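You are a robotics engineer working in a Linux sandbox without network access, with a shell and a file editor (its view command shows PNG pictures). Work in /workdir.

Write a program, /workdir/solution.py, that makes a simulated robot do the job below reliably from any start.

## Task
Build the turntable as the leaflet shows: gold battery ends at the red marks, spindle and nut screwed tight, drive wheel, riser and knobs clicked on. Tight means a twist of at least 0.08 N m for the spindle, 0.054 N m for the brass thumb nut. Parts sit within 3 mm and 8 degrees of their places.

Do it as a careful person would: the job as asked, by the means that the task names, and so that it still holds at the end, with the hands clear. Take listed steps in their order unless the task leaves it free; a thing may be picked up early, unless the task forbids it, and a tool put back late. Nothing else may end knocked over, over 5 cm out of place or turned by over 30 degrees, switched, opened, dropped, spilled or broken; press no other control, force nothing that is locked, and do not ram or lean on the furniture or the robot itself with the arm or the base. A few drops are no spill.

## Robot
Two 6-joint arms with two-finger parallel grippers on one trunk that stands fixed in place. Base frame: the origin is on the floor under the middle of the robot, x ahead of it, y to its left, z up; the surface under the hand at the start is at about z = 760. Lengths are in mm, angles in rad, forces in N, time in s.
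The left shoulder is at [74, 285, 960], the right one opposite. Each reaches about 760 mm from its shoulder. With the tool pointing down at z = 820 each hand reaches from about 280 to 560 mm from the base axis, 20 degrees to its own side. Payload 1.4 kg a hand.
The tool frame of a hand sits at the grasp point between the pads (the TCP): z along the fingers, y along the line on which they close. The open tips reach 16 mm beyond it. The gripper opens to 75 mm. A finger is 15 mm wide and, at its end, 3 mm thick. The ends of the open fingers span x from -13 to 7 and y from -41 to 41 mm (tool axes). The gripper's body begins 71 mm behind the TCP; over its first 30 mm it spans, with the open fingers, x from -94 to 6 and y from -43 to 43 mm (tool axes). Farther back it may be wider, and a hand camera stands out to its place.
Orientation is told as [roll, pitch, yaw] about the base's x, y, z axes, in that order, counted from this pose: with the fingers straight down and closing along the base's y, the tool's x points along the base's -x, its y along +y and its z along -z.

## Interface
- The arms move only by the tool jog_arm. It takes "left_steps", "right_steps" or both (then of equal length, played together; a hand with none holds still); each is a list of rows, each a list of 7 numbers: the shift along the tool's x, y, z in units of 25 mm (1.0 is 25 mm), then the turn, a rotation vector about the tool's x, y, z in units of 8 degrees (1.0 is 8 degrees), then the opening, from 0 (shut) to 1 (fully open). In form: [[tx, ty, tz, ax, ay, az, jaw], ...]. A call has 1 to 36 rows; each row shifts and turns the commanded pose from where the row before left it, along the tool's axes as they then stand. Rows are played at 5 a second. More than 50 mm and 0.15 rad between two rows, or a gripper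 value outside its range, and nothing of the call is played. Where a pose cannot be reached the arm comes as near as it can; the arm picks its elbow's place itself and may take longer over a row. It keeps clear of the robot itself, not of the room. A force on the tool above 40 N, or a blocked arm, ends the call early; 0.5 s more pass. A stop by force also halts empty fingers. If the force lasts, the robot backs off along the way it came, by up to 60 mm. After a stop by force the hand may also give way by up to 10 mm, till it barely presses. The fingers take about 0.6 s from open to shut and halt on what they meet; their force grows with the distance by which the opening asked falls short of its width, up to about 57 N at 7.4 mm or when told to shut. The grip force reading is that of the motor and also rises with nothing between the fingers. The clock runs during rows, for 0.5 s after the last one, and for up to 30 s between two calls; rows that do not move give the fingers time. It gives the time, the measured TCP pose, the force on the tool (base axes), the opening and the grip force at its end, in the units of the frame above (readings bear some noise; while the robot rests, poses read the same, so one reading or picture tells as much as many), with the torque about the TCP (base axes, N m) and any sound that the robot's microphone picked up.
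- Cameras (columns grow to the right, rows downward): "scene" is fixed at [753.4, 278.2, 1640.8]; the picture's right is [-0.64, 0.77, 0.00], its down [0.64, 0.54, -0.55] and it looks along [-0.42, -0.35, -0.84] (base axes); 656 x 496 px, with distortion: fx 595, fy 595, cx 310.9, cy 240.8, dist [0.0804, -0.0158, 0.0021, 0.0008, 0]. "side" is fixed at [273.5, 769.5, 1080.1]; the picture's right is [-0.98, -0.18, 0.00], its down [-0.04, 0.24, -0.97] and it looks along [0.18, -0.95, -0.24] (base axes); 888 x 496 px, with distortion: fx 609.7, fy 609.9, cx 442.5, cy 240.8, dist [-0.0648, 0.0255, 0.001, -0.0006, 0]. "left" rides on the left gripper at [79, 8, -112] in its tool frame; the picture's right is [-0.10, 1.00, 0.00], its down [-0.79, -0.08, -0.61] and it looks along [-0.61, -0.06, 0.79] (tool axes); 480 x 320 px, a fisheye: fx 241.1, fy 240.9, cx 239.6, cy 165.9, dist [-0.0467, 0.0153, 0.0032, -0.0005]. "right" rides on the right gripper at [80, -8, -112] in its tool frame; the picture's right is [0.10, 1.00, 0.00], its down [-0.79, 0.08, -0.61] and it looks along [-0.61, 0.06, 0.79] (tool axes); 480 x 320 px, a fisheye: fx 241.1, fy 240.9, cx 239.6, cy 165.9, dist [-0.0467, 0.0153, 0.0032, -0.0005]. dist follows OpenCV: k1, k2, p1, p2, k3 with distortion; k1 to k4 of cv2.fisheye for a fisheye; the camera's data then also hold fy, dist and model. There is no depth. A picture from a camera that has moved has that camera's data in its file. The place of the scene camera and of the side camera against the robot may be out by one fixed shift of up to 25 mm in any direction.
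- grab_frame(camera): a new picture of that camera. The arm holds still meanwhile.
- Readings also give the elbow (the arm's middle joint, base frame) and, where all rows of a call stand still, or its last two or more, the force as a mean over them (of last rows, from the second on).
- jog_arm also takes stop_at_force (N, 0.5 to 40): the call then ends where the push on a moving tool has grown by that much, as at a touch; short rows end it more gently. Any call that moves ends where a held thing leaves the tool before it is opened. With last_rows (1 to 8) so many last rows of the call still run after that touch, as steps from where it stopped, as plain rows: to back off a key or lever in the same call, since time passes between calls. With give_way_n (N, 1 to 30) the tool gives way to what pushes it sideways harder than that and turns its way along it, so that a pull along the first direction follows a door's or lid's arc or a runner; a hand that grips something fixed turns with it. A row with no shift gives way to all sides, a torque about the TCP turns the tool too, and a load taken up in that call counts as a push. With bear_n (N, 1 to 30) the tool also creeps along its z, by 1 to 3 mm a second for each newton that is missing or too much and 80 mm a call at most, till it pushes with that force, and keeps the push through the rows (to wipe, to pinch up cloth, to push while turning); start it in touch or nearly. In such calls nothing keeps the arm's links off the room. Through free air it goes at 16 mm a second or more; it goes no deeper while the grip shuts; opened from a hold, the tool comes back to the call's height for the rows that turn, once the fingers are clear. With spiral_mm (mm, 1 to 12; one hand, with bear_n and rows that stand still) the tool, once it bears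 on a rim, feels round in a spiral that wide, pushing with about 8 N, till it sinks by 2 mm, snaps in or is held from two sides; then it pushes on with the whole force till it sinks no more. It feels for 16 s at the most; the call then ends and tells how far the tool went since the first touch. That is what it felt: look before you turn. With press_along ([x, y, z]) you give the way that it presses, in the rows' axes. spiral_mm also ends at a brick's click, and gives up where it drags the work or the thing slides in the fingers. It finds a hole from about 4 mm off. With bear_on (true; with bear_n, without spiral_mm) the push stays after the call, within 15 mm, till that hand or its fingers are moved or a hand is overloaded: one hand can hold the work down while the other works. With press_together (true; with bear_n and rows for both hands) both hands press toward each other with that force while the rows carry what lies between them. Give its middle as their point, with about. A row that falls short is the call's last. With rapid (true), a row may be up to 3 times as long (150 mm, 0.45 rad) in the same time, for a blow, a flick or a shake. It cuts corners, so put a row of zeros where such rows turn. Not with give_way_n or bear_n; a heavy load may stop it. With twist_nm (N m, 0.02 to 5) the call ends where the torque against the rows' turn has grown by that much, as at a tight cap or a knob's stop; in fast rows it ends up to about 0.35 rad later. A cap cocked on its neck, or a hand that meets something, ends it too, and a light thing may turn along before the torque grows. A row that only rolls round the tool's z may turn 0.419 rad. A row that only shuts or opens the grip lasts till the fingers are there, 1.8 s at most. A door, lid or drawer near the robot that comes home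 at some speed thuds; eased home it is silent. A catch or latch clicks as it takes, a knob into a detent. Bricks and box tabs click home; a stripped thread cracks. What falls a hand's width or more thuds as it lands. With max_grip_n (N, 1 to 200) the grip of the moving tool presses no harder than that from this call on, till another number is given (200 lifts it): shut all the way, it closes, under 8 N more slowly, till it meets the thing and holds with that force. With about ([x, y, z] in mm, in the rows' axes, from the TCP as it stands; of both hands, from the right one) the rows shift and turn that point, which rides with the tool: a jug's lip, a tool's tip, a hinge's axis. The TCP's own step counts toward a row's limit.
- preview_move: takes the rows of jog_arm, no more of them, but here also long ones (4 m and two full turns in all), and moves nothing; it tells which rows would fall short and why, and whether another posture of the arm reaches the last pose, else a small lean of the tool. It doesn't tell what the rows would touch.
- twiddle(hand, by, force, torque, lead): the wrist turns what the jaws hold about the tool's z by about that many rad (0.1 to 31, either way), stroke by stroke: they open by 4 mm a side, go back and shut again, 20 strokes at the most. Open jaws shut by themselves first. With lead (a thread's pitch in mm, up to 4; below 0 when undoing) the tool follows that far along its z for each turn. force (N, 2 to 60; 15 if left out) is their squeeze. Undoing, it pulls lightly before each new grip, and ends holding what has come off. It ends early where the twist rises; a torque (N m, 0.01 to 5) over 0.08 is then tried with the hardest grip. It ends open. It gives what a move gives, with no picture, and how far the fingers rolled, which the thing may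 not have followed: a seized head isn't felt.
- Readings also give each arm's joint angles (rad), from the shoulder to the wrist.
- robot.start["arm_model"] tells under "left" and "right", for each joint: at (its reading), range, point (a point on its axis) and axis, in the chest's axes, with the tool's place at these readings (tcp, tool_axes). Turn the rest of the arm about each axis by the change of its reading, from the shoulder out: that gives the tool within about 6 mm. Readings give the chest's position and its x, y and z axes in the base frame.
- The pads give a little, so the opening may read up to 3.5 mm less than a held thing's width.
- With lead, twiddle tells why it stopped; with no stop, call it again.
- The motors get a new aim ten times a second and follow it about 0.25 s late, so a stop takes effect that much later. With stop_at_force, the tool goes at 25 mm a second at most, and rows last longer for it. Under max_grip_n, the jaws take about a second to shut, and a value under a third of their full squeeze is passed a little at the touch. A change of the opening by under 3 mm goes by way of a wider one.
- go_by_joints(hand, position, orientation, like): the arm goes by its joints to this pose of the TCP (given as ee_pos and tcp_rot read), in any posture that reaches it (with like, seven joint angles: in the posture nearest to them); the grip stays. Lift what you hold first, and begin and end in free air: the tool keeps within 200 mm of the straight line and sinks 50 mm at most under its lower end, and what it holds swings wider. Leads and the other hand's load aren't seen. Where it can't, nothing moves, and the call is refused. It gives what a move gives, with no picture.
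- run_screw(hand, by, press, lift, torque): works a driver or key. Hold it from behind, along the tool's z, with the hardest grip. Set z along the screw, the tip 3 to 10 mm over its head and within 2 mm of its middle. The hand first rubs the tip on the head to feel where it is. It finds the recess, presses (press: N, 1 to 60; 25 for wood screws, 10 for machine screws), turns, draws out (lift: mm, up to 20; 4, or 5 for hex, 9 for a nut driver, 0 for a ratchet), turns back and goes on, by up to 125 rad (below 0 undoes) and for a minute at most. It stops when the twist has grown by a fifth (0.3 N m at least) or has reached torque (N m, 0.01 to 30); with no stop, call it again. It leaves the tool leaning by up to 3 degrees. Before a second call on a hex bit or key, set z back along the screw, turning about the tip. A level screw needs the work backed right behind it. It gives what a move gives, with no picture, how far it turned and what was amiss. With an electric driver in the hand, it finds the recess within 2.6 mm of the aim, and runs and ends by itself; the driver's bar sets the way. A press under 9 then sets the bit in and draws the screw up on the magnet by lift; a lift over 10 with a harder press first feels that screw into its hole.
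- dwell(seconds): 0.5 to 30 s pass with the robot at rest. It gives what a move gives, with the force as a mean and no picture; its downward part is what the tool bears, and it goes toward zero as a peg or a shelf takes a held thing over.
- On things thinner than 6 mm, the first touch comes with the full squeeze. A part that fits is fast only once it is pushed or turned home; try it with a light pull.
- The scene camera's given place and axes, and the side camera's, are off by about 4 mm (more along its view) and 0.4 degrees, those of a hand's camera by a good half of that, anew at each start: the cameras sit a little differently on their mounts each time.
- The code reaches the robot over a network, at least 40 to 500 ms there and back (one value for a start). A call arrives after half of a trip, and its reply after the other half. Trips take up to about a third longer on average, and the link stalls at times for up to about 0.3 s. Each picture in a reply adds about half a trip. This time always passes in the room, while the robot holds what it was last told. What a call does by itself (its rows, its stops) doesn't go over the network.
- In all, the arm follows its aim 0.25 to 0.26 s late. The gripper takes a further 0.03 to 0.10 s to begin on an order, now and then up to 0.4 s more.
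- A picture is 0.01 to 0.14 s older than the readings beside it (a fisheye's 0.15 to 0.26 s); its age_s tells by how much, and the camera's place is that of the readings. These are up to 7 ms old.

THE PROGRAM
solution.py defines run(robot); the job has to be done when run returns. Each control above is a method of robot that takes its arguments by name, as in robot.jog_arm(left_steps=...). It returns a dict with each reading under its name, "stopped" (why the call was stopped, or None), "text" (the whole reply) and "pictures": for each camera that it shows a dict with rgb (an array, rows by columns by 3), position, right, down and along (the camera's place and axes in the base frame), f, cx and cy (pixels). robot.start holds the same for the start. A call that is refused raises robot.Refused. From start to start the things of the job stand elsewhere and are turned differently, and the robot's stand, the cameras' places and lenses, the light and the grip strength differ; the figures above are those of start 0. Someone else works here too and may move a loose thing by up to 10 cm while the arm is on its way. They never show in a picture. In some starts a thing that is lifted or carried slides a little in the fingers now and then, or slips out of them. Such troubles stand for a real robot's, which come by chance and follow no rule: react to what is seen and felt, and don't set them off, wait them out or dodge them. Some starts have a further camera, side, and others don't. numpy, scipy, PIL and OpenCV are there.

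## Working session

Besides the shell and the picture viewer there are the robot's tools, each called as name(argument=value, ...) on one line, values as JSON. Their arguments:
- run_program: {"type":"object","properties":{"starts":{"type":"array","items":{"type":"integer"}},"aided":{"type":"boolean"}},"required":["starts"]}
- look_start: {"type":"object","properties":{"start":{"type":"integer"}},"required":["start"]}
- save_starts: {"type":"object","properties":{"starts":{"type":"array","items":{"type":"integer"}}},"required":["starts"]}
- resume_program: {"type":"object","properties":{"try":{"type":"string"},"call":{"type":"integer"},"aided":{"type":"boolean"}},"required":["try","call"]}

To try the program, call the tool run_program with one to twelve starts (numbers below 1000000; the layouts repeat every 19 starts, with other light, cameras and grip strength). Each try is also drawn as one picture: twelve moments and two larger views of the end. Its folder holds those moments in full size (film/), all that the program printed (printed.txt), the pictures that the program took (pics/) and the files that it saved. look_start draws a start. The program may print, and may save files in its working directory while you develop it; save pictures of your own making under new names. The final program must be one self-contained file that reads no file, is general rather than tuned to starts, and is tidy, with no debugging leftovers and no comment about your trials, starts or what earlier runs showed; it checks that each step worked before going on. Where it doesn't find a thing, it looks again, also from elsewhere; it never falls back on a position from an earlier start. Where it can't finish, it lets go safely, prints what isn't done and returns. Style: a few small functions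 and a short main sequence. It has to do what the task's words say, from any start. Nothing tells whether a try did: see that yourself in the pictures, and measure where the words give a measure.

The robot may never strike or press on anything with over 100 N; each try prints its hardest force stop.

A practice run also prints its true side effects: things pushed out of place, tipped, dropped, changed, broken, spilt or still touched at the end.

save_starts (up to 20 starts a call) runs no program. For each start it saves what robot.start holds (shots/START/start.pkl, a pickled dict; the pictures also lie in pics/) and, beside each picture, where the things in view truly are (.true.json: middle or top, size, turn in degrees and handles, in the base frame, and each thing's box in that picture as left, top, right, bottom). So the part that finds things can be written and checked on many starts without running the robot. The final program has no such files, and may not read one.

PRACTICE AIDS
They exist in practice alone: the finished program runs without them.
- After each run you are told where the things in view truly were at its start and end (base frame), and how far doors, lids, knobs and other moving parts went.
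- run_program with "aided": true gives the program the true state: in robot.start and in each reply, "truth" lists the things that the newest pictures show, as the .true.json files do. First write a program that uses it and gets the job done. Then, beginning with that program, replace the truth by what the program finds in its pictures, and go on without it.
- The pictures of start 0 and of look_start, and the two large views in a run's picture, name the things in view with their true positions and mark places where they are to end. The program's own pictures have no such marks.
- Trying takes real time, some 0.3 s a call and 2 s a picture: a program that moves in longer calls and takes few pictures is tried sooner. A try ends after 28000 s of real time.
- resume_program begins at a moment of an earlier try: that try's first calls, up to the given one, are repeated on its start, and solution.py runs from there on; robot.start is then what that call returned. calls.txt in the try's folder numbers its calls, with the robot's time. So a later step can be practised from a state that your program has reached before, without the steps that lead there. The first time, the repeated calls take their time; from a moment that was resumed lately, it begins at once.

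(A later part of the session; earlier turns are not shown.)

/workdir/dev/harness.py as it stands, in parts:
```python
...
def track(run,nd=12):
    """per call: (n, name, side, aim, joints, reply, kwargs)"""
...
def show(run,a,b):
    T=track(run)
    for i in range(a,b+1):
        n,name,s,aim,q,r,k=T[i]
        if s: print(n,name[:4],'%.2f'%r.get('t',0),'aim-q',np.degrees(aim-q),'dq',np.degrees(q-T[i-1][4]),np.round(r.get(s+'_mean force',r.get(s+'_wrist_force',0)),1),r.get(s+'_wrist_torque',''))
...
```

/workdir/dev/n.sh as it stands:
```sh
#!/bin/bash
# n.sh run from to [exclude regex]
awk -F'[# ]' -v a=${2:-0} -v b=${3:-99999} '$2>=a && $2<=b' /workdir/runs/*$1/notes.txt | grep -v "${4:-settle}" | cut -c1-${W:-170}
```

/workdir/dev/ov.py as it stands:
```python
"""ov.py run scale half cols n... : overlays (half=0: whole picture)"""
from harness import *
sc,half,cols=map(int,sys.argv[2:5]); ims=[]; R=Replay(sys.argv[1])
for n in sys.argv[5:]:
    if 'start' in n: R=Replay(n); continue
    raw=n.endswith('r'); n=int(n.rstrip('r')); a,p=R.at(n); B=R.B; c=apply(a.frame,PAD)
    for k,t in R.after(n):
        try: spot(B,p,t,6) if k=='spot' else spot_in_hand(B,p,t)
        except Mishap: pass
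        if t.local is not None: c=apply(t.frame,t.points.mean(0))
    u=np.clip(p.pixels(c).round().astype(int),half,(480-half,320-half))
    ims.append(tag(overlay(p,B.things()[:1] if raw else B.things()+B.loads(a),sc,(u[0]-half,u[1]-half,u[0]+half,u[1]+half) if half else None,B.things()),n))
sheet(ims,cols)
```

run_program(starts=[38,45,54])

```text
start 38: the program ran to its end; ended at 1480 s after 968 calls; force stops 0; side effects: none; picture: runs/018_start38/film.png
truly, at the start (base frame, mm): roller middle [532.0, -142.0, 783.0], turned -90.0 degrees; roller middle [532.0, -198.0, 783.0], turned -90.0 degrees; roller middle [532.0, -254.0, 783.0], turned -90.0 degrees; roller middle [532.0, -310.0, 783.0], turned -90.0 degrees; battery middle [378.0, -141.0, 779.0], turned -90.0 degrees; battery middle [378.0, -193.0, 779.0], turned -90.0 degrees; circuit board middle [456.0, -312.0, 784.0], turned -90.0 degrees; motor middle [492.0, -431.0, 772.0], turned -37.0 degrees; ball bearing middle [358.0, 140.0, 780.0], turned -90.0 degrees; turntable platter middle [480.0, 210.0, 782.0], turned -90.0 degrees; spacer washer middle [358.0, 195.0, 779.0], turned -90.0 degrees; drive wheel middle [458.0, -197.0, 774.0], turned -90.0 degrees; spindle middle [411.0, -262.0, 799.0], turned -171.0 degrees; brass thumb nut middle [317.0, 164.0, 766.0], turned -115.0 degrees; display riser middle [334.0, 288.0, 786.0], turned 95.0 degrees; control knob middle [378.0, -250.0, 776.0], turned -90.0 degrees
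truly, at the end (base frame, mm): roller middle [508.0, 40.0, 797.0], turned -45.0 degrees; roller middle [426.0, 41.0, 797.0], turned -137.0 degrees; roller middle [508.0, -41.0, 797.0], turned -135.0 degrees; roller middle [426.0, -41.0, 797.0], turned -45.0 degrees; battery middle [467.0, 35.0, 786.0], turned 90.0 degrees; battery middle [466.0, -37.0, 786.0], turned -90.0 degrees; circuit board middle [414.0, 0.0, 793.0], turned -90.0 degrees; motor middle [527.0, -1.0, 791.0], turned 41.0 degrees; ball bearing middle [467.0, 0.0, 805.0], turned -29.0 degrees; turntable platter middle [467.0, 0.0, 812.0], turned -120.0 degrees; spacer washer middle [467.0, 0.0, 827.0], turned -38.0 degrees; drive wheel middle [527.0, -1.0, 801.0], turned -69.0 degrees; spindle middle [467.0, 0.0, 810.0], turned -70.0 degrees; brass thumb nut middle [467.0, 0.0, 836.0], turned -154.0 degrees; display riser middle [467.0, 0.0, 831.0], turned 146.0 degrees; control knob middle [366.0, -24.0, 797.0], turned 90.0 degrees
The turntable is built.
finds 1 cpu 114

start 45: the program ran to its end; ended at 1919 s after 1060 calls; force stops 0; side effects: none; picture: runs/018_start45/film.png
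truly, at the start (base frame, mm): roller middle [482.0, 8.0, 783.0], turned -90.0 degrees; roller middle [482.0, -48.0, 783.0], turned -90.0 degrees; roller middle [482.0, -104.0, 783.0], turned -90.0 degrees; roller middle [482.0, -160.0, 783.0], turned -90.0 degrees; battery middle [328.0, 9.0, 779.0], turned -90.0 degrees; battery middle [328.0, -43.0, 779.0], turned -90.0 degrees; circuit board middle [406.0, -162.0, 784.0], turned -90.0 degrees; motor middle [327.0, -146.0, 781.0], turned 89.0 degrees; ball bearing middle [308.0, 290.0, 780.0], turned -90.0 degrees; turntable platter middle [430.0, 360.0, 782.0], turned -90.0 degrees; spacer washer middle [308.0, 345.0, 779.0], turned -90.0 degrees; drive wheel middle [410.0, -21.0, 774.0], turned -170.0 degrees; spindle middle [434.0, -57.0, 777.0], turned 142.0 degrees; brass thumb nut middle [258.0, 211.0, 766.0], turned -19.0 degrees; display riser middle [224.0, 410.0, 777.0], turned -71.0 degrees; control knob middle [371.0, -90.0, 776.0], turned -1.0 degrees
truly, at the end (base frame, mm): roller middle [457.0, 191.0, 797.0], turned -44.0 degrees; roller middle [376.0, 191.0, 797.0], turned -135.0 degrees; roller middle [457.0, 109.0, 797.0], turned -135.0 degrees; roller middle [376.0, 109.0, 797.0], turned -45.0 degrees; battery middle [416.0, 186.0, 786.0], turned 90.0 degrees; battery middle [416.0, 114.0, 786.0], turned -90.0 degrees; circuit board middle [365.0, 150.0, 793.0], turned -90.0 degrees; motor middle [476.0, 150.0, 791.0], turned 130.0 degrees; ball bearing middle [416.0, 150.0, 805.0], turned -30.0 degrees; turntable platter middle [416.0, 149.0, 812.0], turned -130.0 degrees; spacer washer middle [416.0, 149.0, 827.0], turned 161.0 degrees; drive wheel middle [476.0, 150.0, 801.0],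 turned -153.0 degrees; spindle middle [417.0, 150.0, 810.0], turned -168.0 degrees; brass thumb nut middle [417.0, 150.0, 836.0], turned 71.0 degrees; display riser middle [416.0, 149.0, 831.0], turned -31.0 degrees; control knob middle [316.0, 126.0, 797.0], turned 48.0 degrees
The turntable is built.
finds 6 cpu 290

start 54: the program ran to its end; ended at 660 s after 534 calls; force stops 0; side effects: none; picture: runs/018_start54/film.png
truly, at the start (base frame, mm): roller middle [532.0, -42.0, 783.0], turned -90.0 degrees; roller middle [532.0, -98.0, 783.0], turned -90.0 degrees; roller middle [532.0, -154.0, 783.0], turned -90.0 degrees; roller middle [532.0, -210.0, 783.0], turned -90.0 degrees; battery middle [378.0, -41.0, 779.0], turned -90.0 degrees; battery middle [378.0, -93.0, 779.0], turned -90.0 degrees; circuit board middle [456.0, -212.0, 784.0], turned -90.0 degrees; motor middle [284.0, -224.0, 772.0], turned 175.0 degrees; ball bearing middle [358.0, 240.0, 780.0], turned -90.0 degrees; turntable platter middle [480.0, 310.0, 782.0], turned -90.0 degrees; spacer washer middle [358.0, 295.0, 779.0], turned -90.0 degrees; drive wheel middle [472.0, -90.0, 774.0], turned -57.0 degrees; spindle middle [425.0, -173.0, 799.0], turned -5.0 degrees; brass thumb nut middle [278.0, 285.0, 766.0], turned -127.0 degrees; display riser middle [363.0, 467.0, 783.0], turned 62.0 degrees; control knob middle [282.0, -110.0, 767.0], turned -37.0 degrees
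truly, at the end (base frame, mm): roller middle [508.0, 141.0, 797.0], turned -45.0 degrees; roller middle [426.0, 141.0, 797.0], turned 45.0 degrees; roller middle [508.0, 60.0, 797.0], turned -135.0 degrees; roller middle [426.0, 59.0, 797.0], turned -44.0 degrees; battery middle [466.0, 136.0, 786.0], turned 90.0 degrees; battery middle [468.0, 64.0, 786.0], turned -90.0 degrees; circuit board middle [347.0, 10.0, 771.0], turned -92.0 degrees; motor middle [284.0, -224.0, 772.0], turned 175.0 degrees; ball bearing middle [358.0, 240.0, 780.0], turned -90.0 degrees; turntable platter middle [480.0, 310.0, 782.0], turned -90.0 degrees; spacer washer middle [358.0, 295.0, 779.0], turned -90.0 degrees; drive wheel middle [472.0, -90.0, 774.0], turned -57.0 degrees; spindle middle [425.0, -173.0, 799.0], turned -5.0 degrees; brass thumb nut middle [278.0, 285.0, 766.0], turned -127.0 degrees; display riser middle [363.0, 467.0, 783.0], turned 62.0 degrees; control knob middle [282.0, -110.0, 767.0], turned -37.0 degrees
Stopped at the board: it cannot be found. Not fitted: board, motor, wheel, spindle, bearing, platter, washer, nut, knob, knob, riser.
finds 2 cpu 85
```

View /workdir/runs/018_start38/film.png

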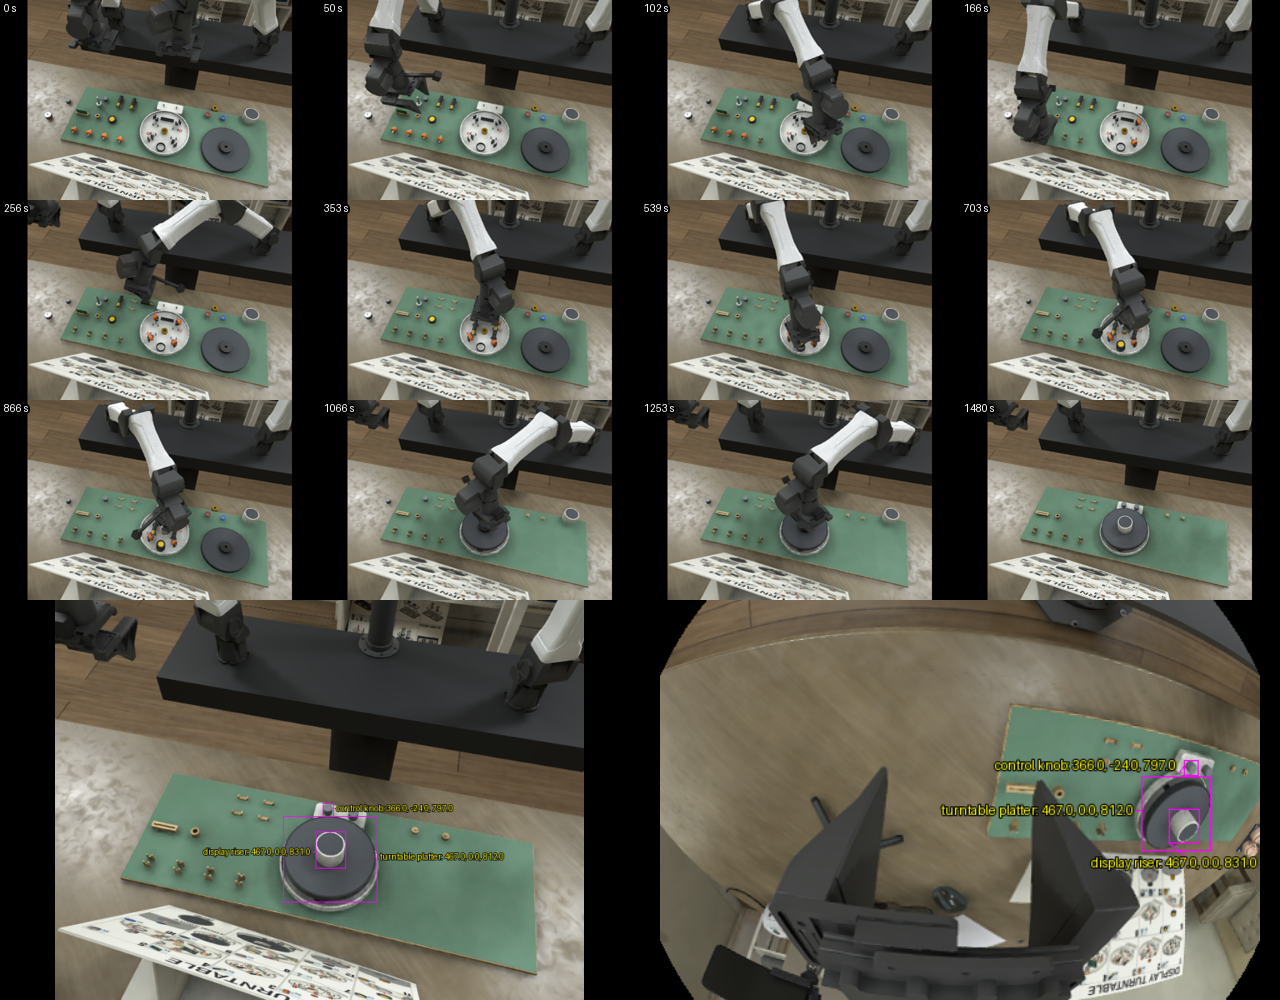

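```bash
cd /workdir; dev/n.sh 018_start38 0 9999 'settle\|look\|  spot\|inhand\|shut\|PROBE\|STROKE\|  press' 
```

```text
#34 SEARCH riser 11 1.41 [-116.1,288.1,26.5] tilt 0  cpu 2.1
#34 SEARCH platter 11 1.29 [29.6,209.9,21.8] tilt 0  cpu 1.1
#34 SEARCH wheel 11 1.30 [7.5,-197.,13.8] tilt 0  cpu 1.1
#34 SEARCH motor 11 1.03 [40.6,-429.6,12.5] tilt 0  cpu 4.0
#34 SEARCH nut 11 1.27 [-133.1,164.1,6.] tilt 0  cpu 0.9
#34 SEARCH spindle 11 0.94 [-39.4,-261.9,39.] tilt 0  cpu 3.9
#34 SEARCH knob 11 1.38 [-37.6,-389.,7.3] tilt 0  cpu 2.5
#34 SEARCH knob 11 1.33 [-72.3,-250.,16.3] tilt 0  cpu 2.6
#34 PLAN roller 0 right (25, 0) base (27, 45) t=58
#49 DIP roller 0 [0.,0.] [-0.6,0.1,-1.6]
#67 DIP roller 1 [1.2,0.5] [0.3,-0.5,-4.5]
#70 PRESSED [1.1,0.5,0.5]
#73 PLAN roller 1 right (10, 0) base (14, -45) t=119
#94 DIP roller 0 [0.,0.] [-1.5,-0.9,-4.]
#98 PRESSED [0.3,-0.4,0.2]
#101 PLAN roller 2 right (10, 0) base (14, -45) t=152
#124 DIP roller 0 [0.,0.] [-2.2,-1.5,-7.7]
#127 PRESSED [0.8,0.,0.4]
#130 PLAN roller 3 right (10, 0) base (10, 45) t=185
#152 DIP roller 0 [0.,0.] [-0.2,-0.3,-3.7]
#155 PRESSED [0.8,-1.,0.4]
#158 PLAN battery 4 right (0, 0) mat (0, 90) t=219
#176 PLAN battery 4 left (15, -90) base (15, 0) t=244
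#201 DIP battery 0 [0.,0.] [-1.,-0.2,-6.1]
#204 PRESSED [1.5,-0.4,0.3]
#207 PLAN battery 5 right (10, 0) base (10, 0) t=288
#223   SLID 0.69 1.17 75 [-0.,-0.,-3.3,-0.,0.4,0.] 13.00
#231 DIP battery 0 [0.,0.] [-0.9,0.7,-2.7]
#234 PRESSED [0.8,0.1,0.2]
#237 PLAN board 6 right (10, 0) base (10, 0) t=328
#254 DIP board 0 [0.,0.] [0.7,0.3,0.1]
#258 DIP board 1 [-1.3,-0.1] [0.1,-0.2,-3.]
#262 PRESSED [1.,0.6,0.2]
#265 PLAN motor 7 right (25, -30) base (25, 50) t=363
#286 DIP motor 0 [0.,0.] [0.1,0.9,-3.4]
#290 PRESSED [1.9,0.9,0.8]
#293 PLAN wheel 8 right (25, 20) base (25, 30) t=400
#321 DIP wheel 0 [0.,0.] [0.5,0.7,-0.6]
#330 DIP wheel 1 [-1.,-0.8] [-0.4,-1.3,-0.2]
#341 DIP wheel 2 [-1.4,0.1] [-1.2,-0.,-0.8]
#350 DIP wheel 3 [1.,-0.2] [0.8,-0.8,-0.9]
#358 DIP wheel 4 [1.6,1.3] [2.2,2.4,0.]
#370 DIP wheel 5 [1.5,0.2] [1.2,1.5,0.5]
#376 DIP wheel 6 [-2.1,-1.6] [-1.8,-1.9,-0.2]
#384 DIP wheel 7 [-0.9,0.7] [-0.9,2.4,-0.7]
#392 DIP wheel 8 [1.9,-0.8] [3.6,-0.7,-0.1]
#396 DIP wheel 9 [1.,-0.6] [0.6,1.3,-1.]
#408 DIP wheel 10 [-2.6,-1.3] [-2.,-1.5,0.8]
#418 DIP wheel 11 [1.6,-0.6] [0.2,0.9,-1.8]
#429 DIP wheel 12 [2.3,-1.] [2.8,2.4,0.1]
#443 DIP wheel 13 [2.,-2.] [3.4,-3.9,0.3]
#444   MISHAP in insert it does not go in
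#449 FIND wheel t=553
#453 SEARCH wheel 2 1.22 [90.,-89.7,13.8] tilt 0  cpu 0.3
#457 SEARCH wheel 2 1.31 [90.1,-89.5,13.8] tilt 0  cpu 0.3
#457 PLAN wheel 8 right (25, 50) base (25, 60) t=566
#474 DIP wheel 0 [0.,0.] [0.6,1.1,-2.7]
#476   ! heard: snap
#477 PRESSED [2.,-0.,0.5]
#480 PLAN spindle 9 right (15, -60) base (15, 40) t=595
#499 DIP spindle 0 [0.,0.] [0.6,-0.4,-3.2]
#501 swing 100 -100 7.58
#587   ! stopped in row 10 (right hand): the torque grew by the amount asked
#605 PLAN bearing 10 left (15, -100) base (15, -40) t=874
#634 DIP bearing 0 [0.,0.] [0.,-1.4,-1.3]
#645 DIP bearing 1 [-0.3,1.1] [-0.5,-0.1,-2.4]
#650 PRESSED [0.6,-0.,0.4]
#658 PLAN platter 11 left (15, -10) base (15, -40) t=944
#675 DIP platter 0 [0.,0.] [-0.8,-0.,-2.]
#680 PRESSED [0.6,0.2,0.2]
#683 PLAN washer 12 left (20, -90) base (20, -40) t=982
#708 DIP washer 0 [0.,0.] [0.2,1.2,-3.7]
#712 PRESSED [1.3,1.,0.8]
#715 PLAN nut 13 left (15, 0) base (15, -40) t=1019
#739 DIP nut 0 [0.,0.] [1.2,1.1,-2.4]
#741 swing 90 -80 7.40
#849   ! stopped in row 8 (left hand): the torque grew by the amount asked
#867 PLAN knob 14 right (0, -90) base (0, 140) t=1324
#881   SLID 0.95 1.13 72 [-0.4,0.3,0.2,2.2,2.6,-0.] 18.10
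#893 DIP knob 0 [0.,0.] [-0.2,-0.1,-3.4]
#894   ! heard: snap
#896 PRESSED [2.4,-0.8,0.8]
#899 PLAN knob 15 right (0, -50) base (0, 130) t=1373
#923 DIP knob 0 [0.,0.] [-0.2,0.3,-0.9]
#931 DIP knob 1 [0.8,-0.9] [1.6,-1.4,-2.1]
#932   ! heard: snap
#934 PRESSED [1.7,-0.2,0.4]
#937 PLAN riser 16 left (15, -90) base (15, -40) t=1425
#955 DIP riser 0 [0.,0.] [0.2,0.8,-3.5]
#958   ! heard: snap
#959 PRESSED [1.6,1.1,0.3]
#968 END t=1480 cpu 114
```

```bash
cd /workdir; dev/n.sh 018_start45 35 9999 'settle\|look\|  spot\|inhand\|shut\|PROBE\|STROKE\|  press'; echo; dev/n.sh 018_start54 35 9999 'settle\|look\|  spot\|inhand\|shut\|PROBE\|STROKE\|  press' 
```

```text
#38 SEARCH spindle 2 0.76 [33.7,-206.8,17.5] tilt 99  cpu 1.9
#38 PLAN roller 0 left (14, 0) base (10, 45) t=86
#57 DIP roller 0 [0.,0.] [-0.3,-0.2,-4.9]
#60 PRESSED [0.6,-0.7,0.3]
#63 PLAN roller 1 left (18, 0) base (15, -45) t=124
#78 DIP roller 0 [0.,0.] [-1.4,-1.1,-5.7]
#81 PRESSED [0.8,-0.6,0.5]
#84 PLAN roller 2 right (14, 0) base (22, -45) t=150
#111 DIP roller 0 [0.,0.] [1.3,-0.9,0.2]
#122 DIP roller 1 [-0.8,0.6] [-0.4,0.2,-0.4]
#137 DIP roller 2 [-1.2,1.6] [-1.4,1.8,-0.2]
#147 DIP roller 3 [0.6,0.9] [-1.7,0.1,-5.1]
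#151 PRESSED [1.5,0.,0.4]
#154 PLAN roller 3 right (20, 0) base (20, 45) t=223
#177 DIP roller 0 [0.,0.] [-1.3,1.2,-4.1]
#181 PRESSED [1.1,-0.6,0.2]
#184 PLAN battery 4 left (0, 0) mat (0, -135) t=258
#203 PLAN battery 4 left (0, 45) base (0, 0) t=294
#221 DIP battery 0 [0.,0.] [-1.,0.6,-4.4]
#224 PRESSED [0.6,-0.3,0.1]
#227 PLAN battery 5 left (5, 0) base (5, 0) t=327
#250 DIP battery 0 [0.,0.] [-0.5,2.5,-4.5]
#253 PRESSED [1.5,-1.,0.3]
#256 PLAN board 6 right (30, 0) base (30, 0) t=362
#281 DIP board 0 [0.,0.] [-0.1,0.2,-4.4]
#284 PRESSED [1.,-0.2,0.5]
#287 PLAN motor 7 left (20, -60) base (20, -20) t=403
#314 DIP motor 0 [0.,0.] [0.4,-0.,-5.4]
#316 PRESSED [1.3,0.6,0.3]
#319 PLAN wheel 8 left (10, -40) base (10, -20) t=449
#342 DIP wheel 0 [0.,0.] [-0.9,0.4,-4.3]
#343   ! heard: snap
#345 PRESSED [0.7,0.3,0.3]
#348 PLAN spindle 9 right (6, 60) mat (6, 135) t=483
#359   MISHAP in grasp the fingers missed it
#361 FIND spindle t=522
#365 SEARCH spindle 2 NONE 0.83 cpu 2.4
#376 SEARCH spindle 6 NONE 0.91 cpu 3.7
#400 SEARCH spindle 17 0.80 [31.4,-206.,17.5] tilt 99  cpu 4.0
#404 SEARCH spindle 2 0.69 [31.8,-206.2,17.5] tilt 99  cpu 1.2
#404 PLAN spindle 9 left (13, -120) mat (9, 0) t=623
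#421 PLAN spindle 9 left (54, 0) mat (-45, 130) t=678
#428   MISHAP in grasp the fingers missed it
#430 FIND spindle t=694
#434 SEARCH spindle 2 NONE 0.90 cpu 2.7
#443 SEARCH spindle 6 NONE 0.90 cpu 4.0
#467 SEARCH spindle 17 0.82 [2.5,-149.,17.5] tilt 99  cpu 3.0
#471 SEARCH spindle 2 0.72 [73.1,-11.8,49.] tilt 0  cpu 2.2
#471 PLAN spindle 9 left (0, -110) base (0, 60) t=781
#474   NOSPOT spindle 0.44 0.39 106 [0.,0.,0.]
#474   MISHAP in grasp it is not where it was seen
#475 FIND spindle t=797
#479 SEARCH spindle 2 NONE 0.94 cpu 3.0
#487 SEARCH spindle 6 NONE 0.93 cpu 4.6
#510 SEARCH spindle 17 0.87 [2.5,-148.3,17.5] tilt 99  cpu 3.0
#515 SEARCH spindle 2 0.82 [2.7,-148.3,17.5] tilt 99  cpu 2.6
#515 PLAN spindle 9 right (54, -1) mat (-45, -70) t=875
#527   MISHAP in grasp the fingers missed it
#529 FIND spindle t=909
#534 SEARCH spindle 2 NONE 0.91 cpu 4.2
#543 SEARCH spindle 6 NONE 0.91 cpu 3.9
#567 SEARCH spindle 17 0.87 [5.,-151.5,17.5] tilt 99  cpu 3.8
#571 SEARCH spindle 2 0.81 [5.2,-151.,17.5] tilt 99  cpu 1.6
#571 PLAN spindle 9 left (55, 1) mat (-45, 130) t=1007
#585 PLAN spindle 9 left (-5, -50) base (-5, 60) t=1059
#601 DIP spindle 0 [0.,0.] [0.3,0.2,-3.1]
#603 swing 30 -170 7.86
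#682   ! stopped in row 26 (left hand): the torque grew by the amount asked
#704 PLAN bearing 10 left (0, 0) base (0, 60) t=1333
#726 DIP bearing 0 [0.,0.] [-0.2,0.3,-3.9]
#731 PRESSED [0.4,-0.2,0.5]
#738 PLAN platter 11 left (0, -70) base (0, -110) t=1377
#740   NOSPOT platter 0.20 0.23 556 [0.,0.,0.]
#740   MISHAP in grasp it is not where it was seen
#741 FIND platter t=1384
#745 SEARCH platter 2 0.97 [44.5,265.2,21.8] tilt 180  cpu 0.5
#749 SEARCH platter 2 1.21 [40.3,266.8,21.8] tilt 0  cpu 0.6
#749 PLAN platter 11 left (0, 100) base (0, 60) t=1393
#765 DIP platter 0 [0.,0.] [-0.6,-0.3,-6.3]
#769 PRESSED [0.9,0.3,0.2]
#772 PLAN washer 12 left (0, 10) base (0, -110) t=1425
#785   SLID 0.69 0.92 66 [-0.6,-1.7,-0.3,-25.4,9.4,0.1] 18.60
#788   SLID 0.82 1.17 60 [0.4,1.1,-5.4,11.3,-4.3,0.1] 18.60
#792 DIP washer 0 [0.,0.] [-0.9,1.2,-4.2]
#796 PRESSED [1.6,10.3,14.6]
#799 PRESSED [1.3,3.8,15.3]
#802 PRESSED [0.6,4.1,15.6]
#802   MISHAP in push_home it does not go home
#804   SLID 0.86 1.08 67 [0.3,0.6,-10.7,3.3,-1.3,0.] 18.60
#807 FIND washer t=1475
#811 SEARCH washer 2 1.53 [-56.1,-83.4,11.] tilt 0  cpu 0.5
#815 SEARCH washer 2 1.56 [-56.2,-83.2,11.] tilt 0  cpu 0.4
#815 PLAN washer 12 left (10, -30) base (10, -20) t=1490
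#830 DIP washer 0 [0.,0.] [-0.6,-0.7,-1.2]
#836 DIP washer 1 [1.,0.5] [0.1,-0.2,-1.]
#839   SLID 1.03 1.24 43 [-0.2,0.1,-0.9,1.,2.8,0.] 19.20
#845 DIP washer 2 [-0.5,1.4] [-0.2,2.2,-1.5]
#856 DIP washer 3 [1.7,-0.3] [1.8,0.7,-5.1]
#859 PRESSED [1.7,-0.2,0.5]
#862 PLAN nut 13 left (-5, -20) base (-5, 70) t=1551
#880 DIP nut 0 [0.,0.] [0.2,0.1,-3.1]
#882 swing 20 -180 6.89
#966   ! stopped in row 27 (left hand): the torque grew by the amount asked
#981 PLAN knob 14 left (0, 20) base (0, -100) t=1811
#991   SLID 0.78 0.98 67 [-0.2,-1.,-1.6,-7.,1.2,-0.] 17.80
#999 DIP knob 0 [0.,0.] [0.2,-0.7,-3.]
#1000   ! heard: snap
#1002 PRESSED [1.3,-2.2,7.4]
#1005 PLAN knob 15 left (-5, -150) base (-5, -100) t=1843
#1025 DIP knob 0 [0.,0.] [-0.3,-0.1,-5.9]
#1027   ! heard: snap
#1028 PRESSED [0.6,-0.7,0.1]
#1031 PLAN riser 16 left (-5, 30) base (-5, 70) t=1875
#1048 DIP riser 0 [0.,0.] [-0.5,-0.6,-5.]
#1051   ! heard: snap
#1052 PRESSED [0.6,-0.1,0.2]
#1060 END t=1919 cpu 290

#54 DIP roller 0 [0.,0.] [0.9,0.,-1.7]
#66 DIP roller 1 [-1.1,-0.3] [0.1,-0.2,-2.7]
#69 PRESSED [1.2,-1.4,0.7]
#72 PLAN roller 1 right (18, 0) base (25, 135) t=116
#99 DIP roller 0 [0.,0.] [-1.2,1.5,-0.1]
#111 DIP roller 1 [0.7,-0.9] [1.5,-0.5,-0.2]
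#122 DIP roller 2 [-0.2,-0.7] [-0.7,-1.1,-2.6]
#126 PRESSED [0.5,-1.1,0.5]
#129 PLAN roller 2 right (14, 0) base (22, -45) t=177
#154 DIP roller 0 [0.,0.] [-0.,-0.3,-1.8]
#169 DIP roller 1 [-0.7,1.1] [-3.7,1.9,0.8]
#181 DIP roller 2 [0.4,0.7] [-0.,1.1,0.4]
#199 DIP roller 3 [2.1,-1.3] [1.7,-0.4,-1.3]
#207 DIP roller 4 [-0.8,-0.] [-0.4,-0.2,-3.2]
#210 PRESSED [1.1,-0.6,0.3]
#213 PLAN roller 3 right (20, 0) base (20, 45) t=255
#234 DIP roller 0 [0.,0.] [0.8,-0.3,-3.3]
#237 PRESSED [0.7,-0.7,0.6]
#240 PLAN battery 4 right (0, 0) mat (0, 135) t=285
#252 PLAN battery 4 left (5, -45) base (5, 0) t=306
#273 DIP battery 0 [0.,0.] [-0.6,-0.3,-5.8]
#276 PRESSED [0.8,0.1,0.2]
#279 PLAN battery 5 left (18, 0) base (15, 0) t=343
#298 DIP battery 0 [0.,0.] [0.,0.2,-3.9]
#302 PRESSED [1.3,1.3,0.1]
#305 PLAN board 6 right (25, 0) base (25, 0) t=373
#329 DIP board 0 [0.,0.] [1.,0.9,-1.]
#337 DIP board 1 [-0.9,-0.6] [-1.4,1.1,0.8]
#347 DIP board 2 [-0.3,-1.4] [1.8,-0.2,-0.4]
#357 DIP board 3 [-1.3,-1.5] [-1.3,-2.9,1.]
#364 DIP board 4 [-0.8,-0.6] [-0.4,-0.,0.8]
#375 DIP board 5 [-0.2,-1.3] [-1.9,-1.6,1.2]
#386 DIP board 6 [0.9,-1.] [5.2,1.9,0.4]
#403 DIP board 7 [-0.5,-2.2] [0.4,-1.2,1.3]
#414 DIP board 8 [-2.7,-1.1] [-0.6,-0.4,0.4]
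#429 DIP board 9 [-3.6,-0.9] [-2.6,-0.3,0.2]
#440 DIP board 10 [-1.3,0.7] [0.6,0.5,-0.2]
#451 DIP board 11 [1.3,-0.5] [0.6,-1.2,-0.2]
#457 DIP board 12 [2.1,0.3] [1.8,1.2,0.6]
#465 DIP board 13 [-0.8,1.4] [-0.4,1.7,0.5]
#466   MISHAP in insert it does not go in
#471 FIND board t=528
#475 SEARCH board 2 NONE 0.53 cpu 2.4
#485 SEARCH board 6 NONE 0.65 cpu 2.9
#509 SEARCH board 17 NONE 0.45 cpu 5.9
#509   MISHAP in find it cannot be found
#509 FIND board t=605
#533 SEARCH board 11 NONE 0.35 cpu 4.2
#533   MISHAP in find it cannot be found
#533   MISHAP in fit the board: it cannot be found
#534 END t=660 cpu 85
```

```bash
cd /workdir; dev/n.sh 018_start38 293 372 xxx; cd dev; python ov.py 018_start38 6 40 4 295 302 305 311 >/dev/null 2>&1; grep -n 'look' ../runs/018_start38/notes.txt | awk -F'[# ]' '$2>292 && $2<480{printf "%s ",$2}'
```

```text
#293   look r 0.84 1532 [-0.4,0.9,0.4,0.,-0.,0.2] base [0.2,-0.3,-0.2]
#293   spot motor 0.60 0.81 117 [-1.3,-1.2,0.]
#293 PLAN wheel 8 right (25, 20) base (25, 30) t=400
#295   look r 0.89 1305 [-0.1,-0.9,0.3,-0.,0.,-0.1] base [-0.2,-0.1,0.]
#295   spot wheel 1.28 1.28 162 [-0.2,-0.1,-0.]
#302   settle 6 [-0.5,0.5,0.3]
#303   shut 28.40 21.30 [-1.,-0.1,-1.9,0.2,0.3,-0.]
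#304   look r 0.82 1146 [0.1,0.6,-0.2,-0.,-0.1,0.1] base [-0.4,0.,0.1]
#304   spot wheel 1.18 1.18 102 [-0.3,1.6,-0.]
#307   look r 0.86 1405 [-0.1,-1.,-0.9,-0.,0.2,-0.2] base [-0.1,-0.,-0.1]
#307   inhand 1.17 1.18 101 [-0.1,-0.1,-0.,-0.7,1.2,0.] 28.40
#312   settle 4 [0.1,2.3,-0.1]
#313   look r 0.85 1365 [0.7,0.1,1.,0.1,-0.2,0.] base [-0.,-0.1,-0.1]
#313   inhand 1.17 1.17 102 [-0.1,-0.1,-0.,-0.7,1.2,0.] 28.40
#320   settle 7 [1.,1.,6.6]
#321 DIP wheel 0 [0.,0.] [0.5,0.7,-0.6]
#323   settle 0 [1.2,-0.6,-0.3]
#324   look r 0.85 1407 [-0.8,1.1,-0.5,-0.,0.,0.3] base [0.6,-0.7,-0.1]
#324   inhand 1.16 1.16 102 [-0.1,-0.1,-0.,-0.5,0.9,-0.] 28.40
#329   settle 5 [1.1,0.3,3.3]
#330 DIP wheel 1 [-1.,-0.8] [-0.4,-1.3,-0.2]
#332   settle 0 [0.8,1.3,1.3]
#333   look r 0.84 1385 [0.1,-0.8,0.2,-0.1,0.,-0.] base [0.3,-0.5,-0.1]
#333   inhand 1.17 1.16 101 [-0.1,-0.1,-0.,-0.5,0.9,-0.] 28.40
#340   settle 7 [0.9,-1.,1.4]
#341 DIP wheel 2 [-1.4,0.1] [-1.2,-0.,-0.8]
#346   settle 3 [-0.8,1.,0.5]
#347   look r 0.85 1406 [0.5,-0.1,-0.2,0.1,-0.,-0.1] base [0.1,-0.3,-0.]
#347   inhand 1.17 1.16 101 [-0.1,-0.1,-0.,-0.6,1.,0.] 28.40
#349   settle 2 [1.7,0.8,5.3]
#350 DIP wheel 3 [1.,-0.2] [0.8,-0.8,-0.9]
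#352   settle 0 [0.4,1.,0.5]
#353   look r 0.86 1410 [-0.1,-0.,-0.,0.,0.,-0.] base [0.2,-0.4,-0.1]
#353   inhand 1.16 1.16 101 [-0.1,-0.1,-0.,-0.5,0.9,0.] 28.40
#357   settle 4 [1.3,1.4,5.2]
#358 DIP wheel 4 [1.6,1.3] [2.2,2.4,0.]
#364   settle 4 [0.4,-0.3,1.2]
#365   look r 0.86 1393 [0.,0.4,0.4,0.,-0.1,0.1] base [0.4,-0.5,-0.1]
#365   inhand 1.17 1.16 102 [-0.1,-0.1,-0.,-0.6,1.,-0.] 28.40
#369   settle 4 [1.8,1.4,8.7]
#370 DIP wheel 5 [1.5,0.2] [1.2,1.5,0.5]
#372   settle 0 [0.5,1.2,-1.]
293 295 304 307 313 324 333 347 353 365 373 379 390 395 406 411 421 435 446 451 453 455 457 459 468 471 473 
```

```bash
cd /workdir; dev/n.sh 018_start54 305 366 xxx; grep -n 'look' runs/018_start54/notes.txt | awk -F'[# ]' '$2>304 && $2<480{printf "%s ",$2}'
```

```text
#305   look l 0.86 1620 [1.1,1.6,-0.9,0.,-0.,0.5] base [-0.5,0.2,0.]
#305   spot battery 1.08 1.08 106 [0.1,0.3,-0.3]
#305 PLAN board 6 right (25, 0) base (25, 0) t=373
#308   look r 0.87 731 [-0.2,-1.,-0.4,-0.2,0.1,0.2] base [-0.4,0.,0.1]
#308   spot board 1.10 1.10 147 [0.3,0.,0.5]
#310   settle 1 [-0.1,0.8,-0.3]
#311   shut 39.20 24.20 [0.3,0.,-0.1,0.1,-0.1,-0.]
#312   look r 0.87 582 [0.3,-0.2,-0.,0.,-0.1,-0.1] base [-0.7,0.1,0.]
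#312   spot board 1.25 1.25 92 [0.7,0.4,1.1]
#315   look r 0.82 1338 [0.2,0.8,1.1,0.3,0.,-0.2] base [-0.2,-0.2,0.]
#315   inhand 1.29 1.27 217 [-0.2,0.,-0.,0.,0.8,0.] 39.20
#320   settle 4 [-1.1,0.4,-1.]
#321   look r 0.82 1290 [-1.,-0.1,-1.,-0.1,0.2,0.1] base [0.1,-0.4,0.]
#321   inhand 1.29 1.25 223 [-0.3,0.,-0.1,0.,1.1,0.] 39.20
#328   settle 7 [1.6,3.2,4.9]
#329 DIP board 0 [0.,0.] [1.,0.9,-1.]
#333   settle 2 [-0.5,0.9,-0.8]
#334   look r 0.83 1311 [0.7,-0.7,0.1,-0.,-0.,-0.2] base [-0.,-0.1,-0.]
#334   inhand 1.29 1.25 160 [0.2,-0.,-0.1,-0.,-0.8,-0.] 39.20
#336   settle 2 [0.8,1.5,4.4]
#337 DIP board 1 [-0.9,-0.6] [-1.4,1.1,0.8]
#341   settle 2 [0.3,0.9,-0.1]
#342   look r 0.84 1307 [-0.,0.4,-0.1,0.,-0.,0.1] base [0.,-0.2,-0.]
#342   inhand 1.28 1.25 160 [0.4,-0.,-0.,-0.,-1.2,-0.] 39.10
#346   settle 4 [1.1,1.6,7.4]
#347 DIP board 2 [-0.3,-1.4] [1.8,-0.2,-0.4]
#352   settle 3 [0.4,-1.,0.1]
#353   look r 0.83 1316 [-0.8,0.6,0.2,-0.,0.,0.1] base [0.2,-0.4,0.]
#353   inhand 1.27 1.26 163 [0.4,-0.,0.1,-0.,-1.1,-0.] 39.10
#356   settle 3 [1.6,1.9,8.9]
#357 DIP board 3 [-1.3,-1.5] [-1.3,-2.9,1.]
#360   settle 1 [1.,-0.,0.2]
#361   look r 0.84 1348 [0.2,-0.,-0.,-0.,-0.,0.] base [0.1,-0.5,-0.]
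#361   inhand 1.24 1.21 217 [0.3,-0.,-0.,-0.,-1.,-0.] 39.10
#363   settle 2 [1.3,1.,5.5]
#364 DIP board 4 [-0.8,-0.6] [-0.4,-0.,0.8]
#366   settle 0 [0.1,0.8,-0.9]
305 308 312 315 321 334 342 353 361 367 378 395 406 422 432 446 454 462 468 473 475 478 
```

```bash
cd /workdir/dev; python ov.py 018_start54 5 55 3 312 315 321 342 361 462 >/dev/null; python - <<'E'
from harness import *
show('018_start54',322,347)
T=track('018_start54'); print(np.degrees(T[328][4]))
E
```

```text
322 go_b 399.50 aim-q [ 0.05 -1.22  0.05 -0.56 -0.52  0.26] dq [-0.04 -0.11  0.28 -0.2  -0.73 -0.01] [ 0.9  2.6 -0.1] [0.03, 0.03, 0.03]
323 go_b 400.20 aim-q [ 0.   -1.3   0.31 -0.46 -0.48  0.28] dq [ 0.05  0.08 -0.25 -0.17 -0.04 -0.02] [ 0.6  0.3 -0.7] [0.0, 0.02, 0.0]
324 go_b 401.00 aim-q [ 0.01 -1.22  0.27  0.13 -0.45  0.28] dq [-0.   -0.08  0.04  0.47 -0.04  0.  ] [ 0.3  1.  -0.5] [0.03, -0.05, 0.0]
325 go_b 401.80 aim-q [-0.03 -1.15  0.2  -0.42 -0.36  0.3 ] dq [ 0.03 -0.07  0.07 -0.17 -0.08 -0.01] [ 0.4 -0.7 -0.7] [0.04, 0.01, -0.02]
326 go_b 402.60 aim-q [-0.04 -1.12  0.19 -0.51 -0.36  0.3 ] dq [ 0.01 -0.03  0.01  0.02 -0.   -0.01] [ 0.9  1.  -0.9] [0.02, 0.06, -0.01]
327 go_b 403.30 aim-q [-0.03 -1.14  0.23 -0.67 -0.46  0.3 ] dq [-0.01  0.02 -0.03  0.01  0.    0.01] [-0.3  0.3 -0.7] [0.01, -0.04, -0.02]
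328 go_b 404.10 aim-q [-0.04 -1.13  0.3  -0.24 -0.5   0.29] dq [ 0.01 -0.01 -0.07 -0.53  0.04  0.01] [ 2.1  3.9 -0.3] [-0.05, 0.01, 0.0]
329 jog_ 405.70 aim-q [ 0.05  0.95  0.83 -0.95  0.07 -0.  ] dq [-0.    0.82  0.06 -0.02 -0.01 -0.06] [-1.5 -1.4  2.8] [0.0, 0.01, 0.06]
330 jog_ 406.40 aim-q [ 0.01 -0.91 -0.96  0.68 -0.05 -0.05] dq [-0.07 -0.2  -0.17  0.61  0.04  0.08] [ 0.3 -0.9 -0.8] [0.01, 0.03, -0.03]
331 jog_ 407.20 aim-q [ 0.05 -1.09 -0.34  0.09  0.33  0.09] dq [ 0.09 -0.04 -0.17 -0.11  0.03  0.13] [-0.2 -1.9 -1. ] [0.07, -0.03, -0.02]
332 go_b 408.00 aim-q [ 0.04 -0.96 -0.4   0.15  0.26  0.06] dq [ 0.01 -0.09  0.06 -0.06  0.07  0.03] [0.3 2.2 0. ] [0.0, 0.0, -0.01]
333 go_b 408.80 aim-q [-0.02 -1.27  0.02 -0.24  0.36  0.09] dq [ 0.06 -0.02 -0.42  0.38 -0.11 -0.03] [-0.9 -0.2 -0.9] [0.02, -0.03, 0.01]
334 grab 0.00 aim-q [-0.03 -1.26  0.09 -0.31  0.31  0.16] dq [ 0.01 -0.01 -0.07  0.08  0.05 -0.07] 0 
335 go_b 410.00 aim-q [ 0.09 -1.04 -0.26  0.09  0.16  0.08] dq [-0.12 -0.21  0.35  0.52  0.33  0.08] [-1.3 -2.1 -1.4] [0.01, -0.01, -0.02]
336 go_b 410.80 aim-q [ 0.06 -1.09 -0.02 -0.48  0.39  0.06] dq [ 0.03  0.05 -0.24 -0.36  0.3   0.02] [-1.3 -0.6 -0.7] [0.01, -0.03, -0.03]
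337 jog_ 412.30 aim-q [-0.05  1.33  0.4  -0.45 -0.06  0.07] dq [ 0.02  0.38  0.5  -0.5  -0.   -0.1 ] [-0.4  0.2  2.4] [-0.01, 0.03, 0.01]
338 jog_ 413.10 aim-q [ 0.03 -0.91 -0.78  0.7   0.02 -0.02] dq [-0.01 -0.14 -0.12  0.26  0.    0.01] [2.3 2.4 0. ] [0.01, 0.0, 0.03]
339 jog_ 413.90 aim-q [ 0.29 -0.83 -0.55  0.   -0.45  0.06] dq [ 0.18 -0.16  0.21 -0.57 -0.48  0.09] [ 0.1  1.1 -1. ] [-0.01, 0.07, 0.01]
340 go_b 414.70 aim-q [ 0.28 -0.98 -0.49 -0.04 -0.45  0.07] dq [ 0.01  0.02 -0.06  0.04 -0.   -0.01] [ 0.3  0.5 -1.6] [0.0, 0.0, -0.01]
341 go_b 415.50 aim-q [ 0.24 -1.09 -0.31 -0.12 -0.36  0.05] dq [ 0.04 -0.16 -0.18  0.08 -0.09  0.01] [ 0.9  1.5 -0.6] [0.02, 0.01, -0.02]
342 grab 0.00 aim-q [ 0.3  -1.08 -0.28 -0.09 -0.5  -0.04] dq [-0.06 -0.01 -0.03 -0.04  0.14  0.09] 0 
343 go_b 416.80 aim-q [ 0.34 -0.87 -0.28  0.1  -0.43  0.07] dq [-0.04 -0.21  0.    0.84 -0.44 -0.1 ] [-2.1 -2.4 -0.7] [0.04, -0.05, 0.01]
344 go_b 417.50 aim-q [ 0.22 -0.75 -0.09  0.06  0.2  -0.02] dq [ 0.11 -0.12 -0.19 -0.62  0.45  0.08] [1.8 2.  0.6] [-0.01, 0.03, 0.01]
345 go_b 418.30 aim-q [ 0.21 -0.78 -0.17  0.46 -0.77  0.05] dq [ 0.02  0.03  0.07  0.46 -0.16 -0.07] [-0.6 -0.8 -0.4] [0.02, 0.01, 0.01]
346 go_b 419.10 aim-q [ 0.22 -0.88  0.08  0.1  -0.52  0.01] dq [-0.01  0.1  -0.25  0.35 -0.47  0.04] [ 0.2  0.5 -0.5] [0.01, -0.01, -0.01]
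347 jog_ 420.70 aim-q [ 0.03  1.41 -0.13  0.55  0.09 -0.1 ] dq [-0.14  0.63  1.02 -1.52 -0.03  0.08] [1.5 2.5 1.5] [-0.03, 0.02, 0.13]
[ 52.05  56.73 -33.74 -41.76 -20.92 -49.02]
```

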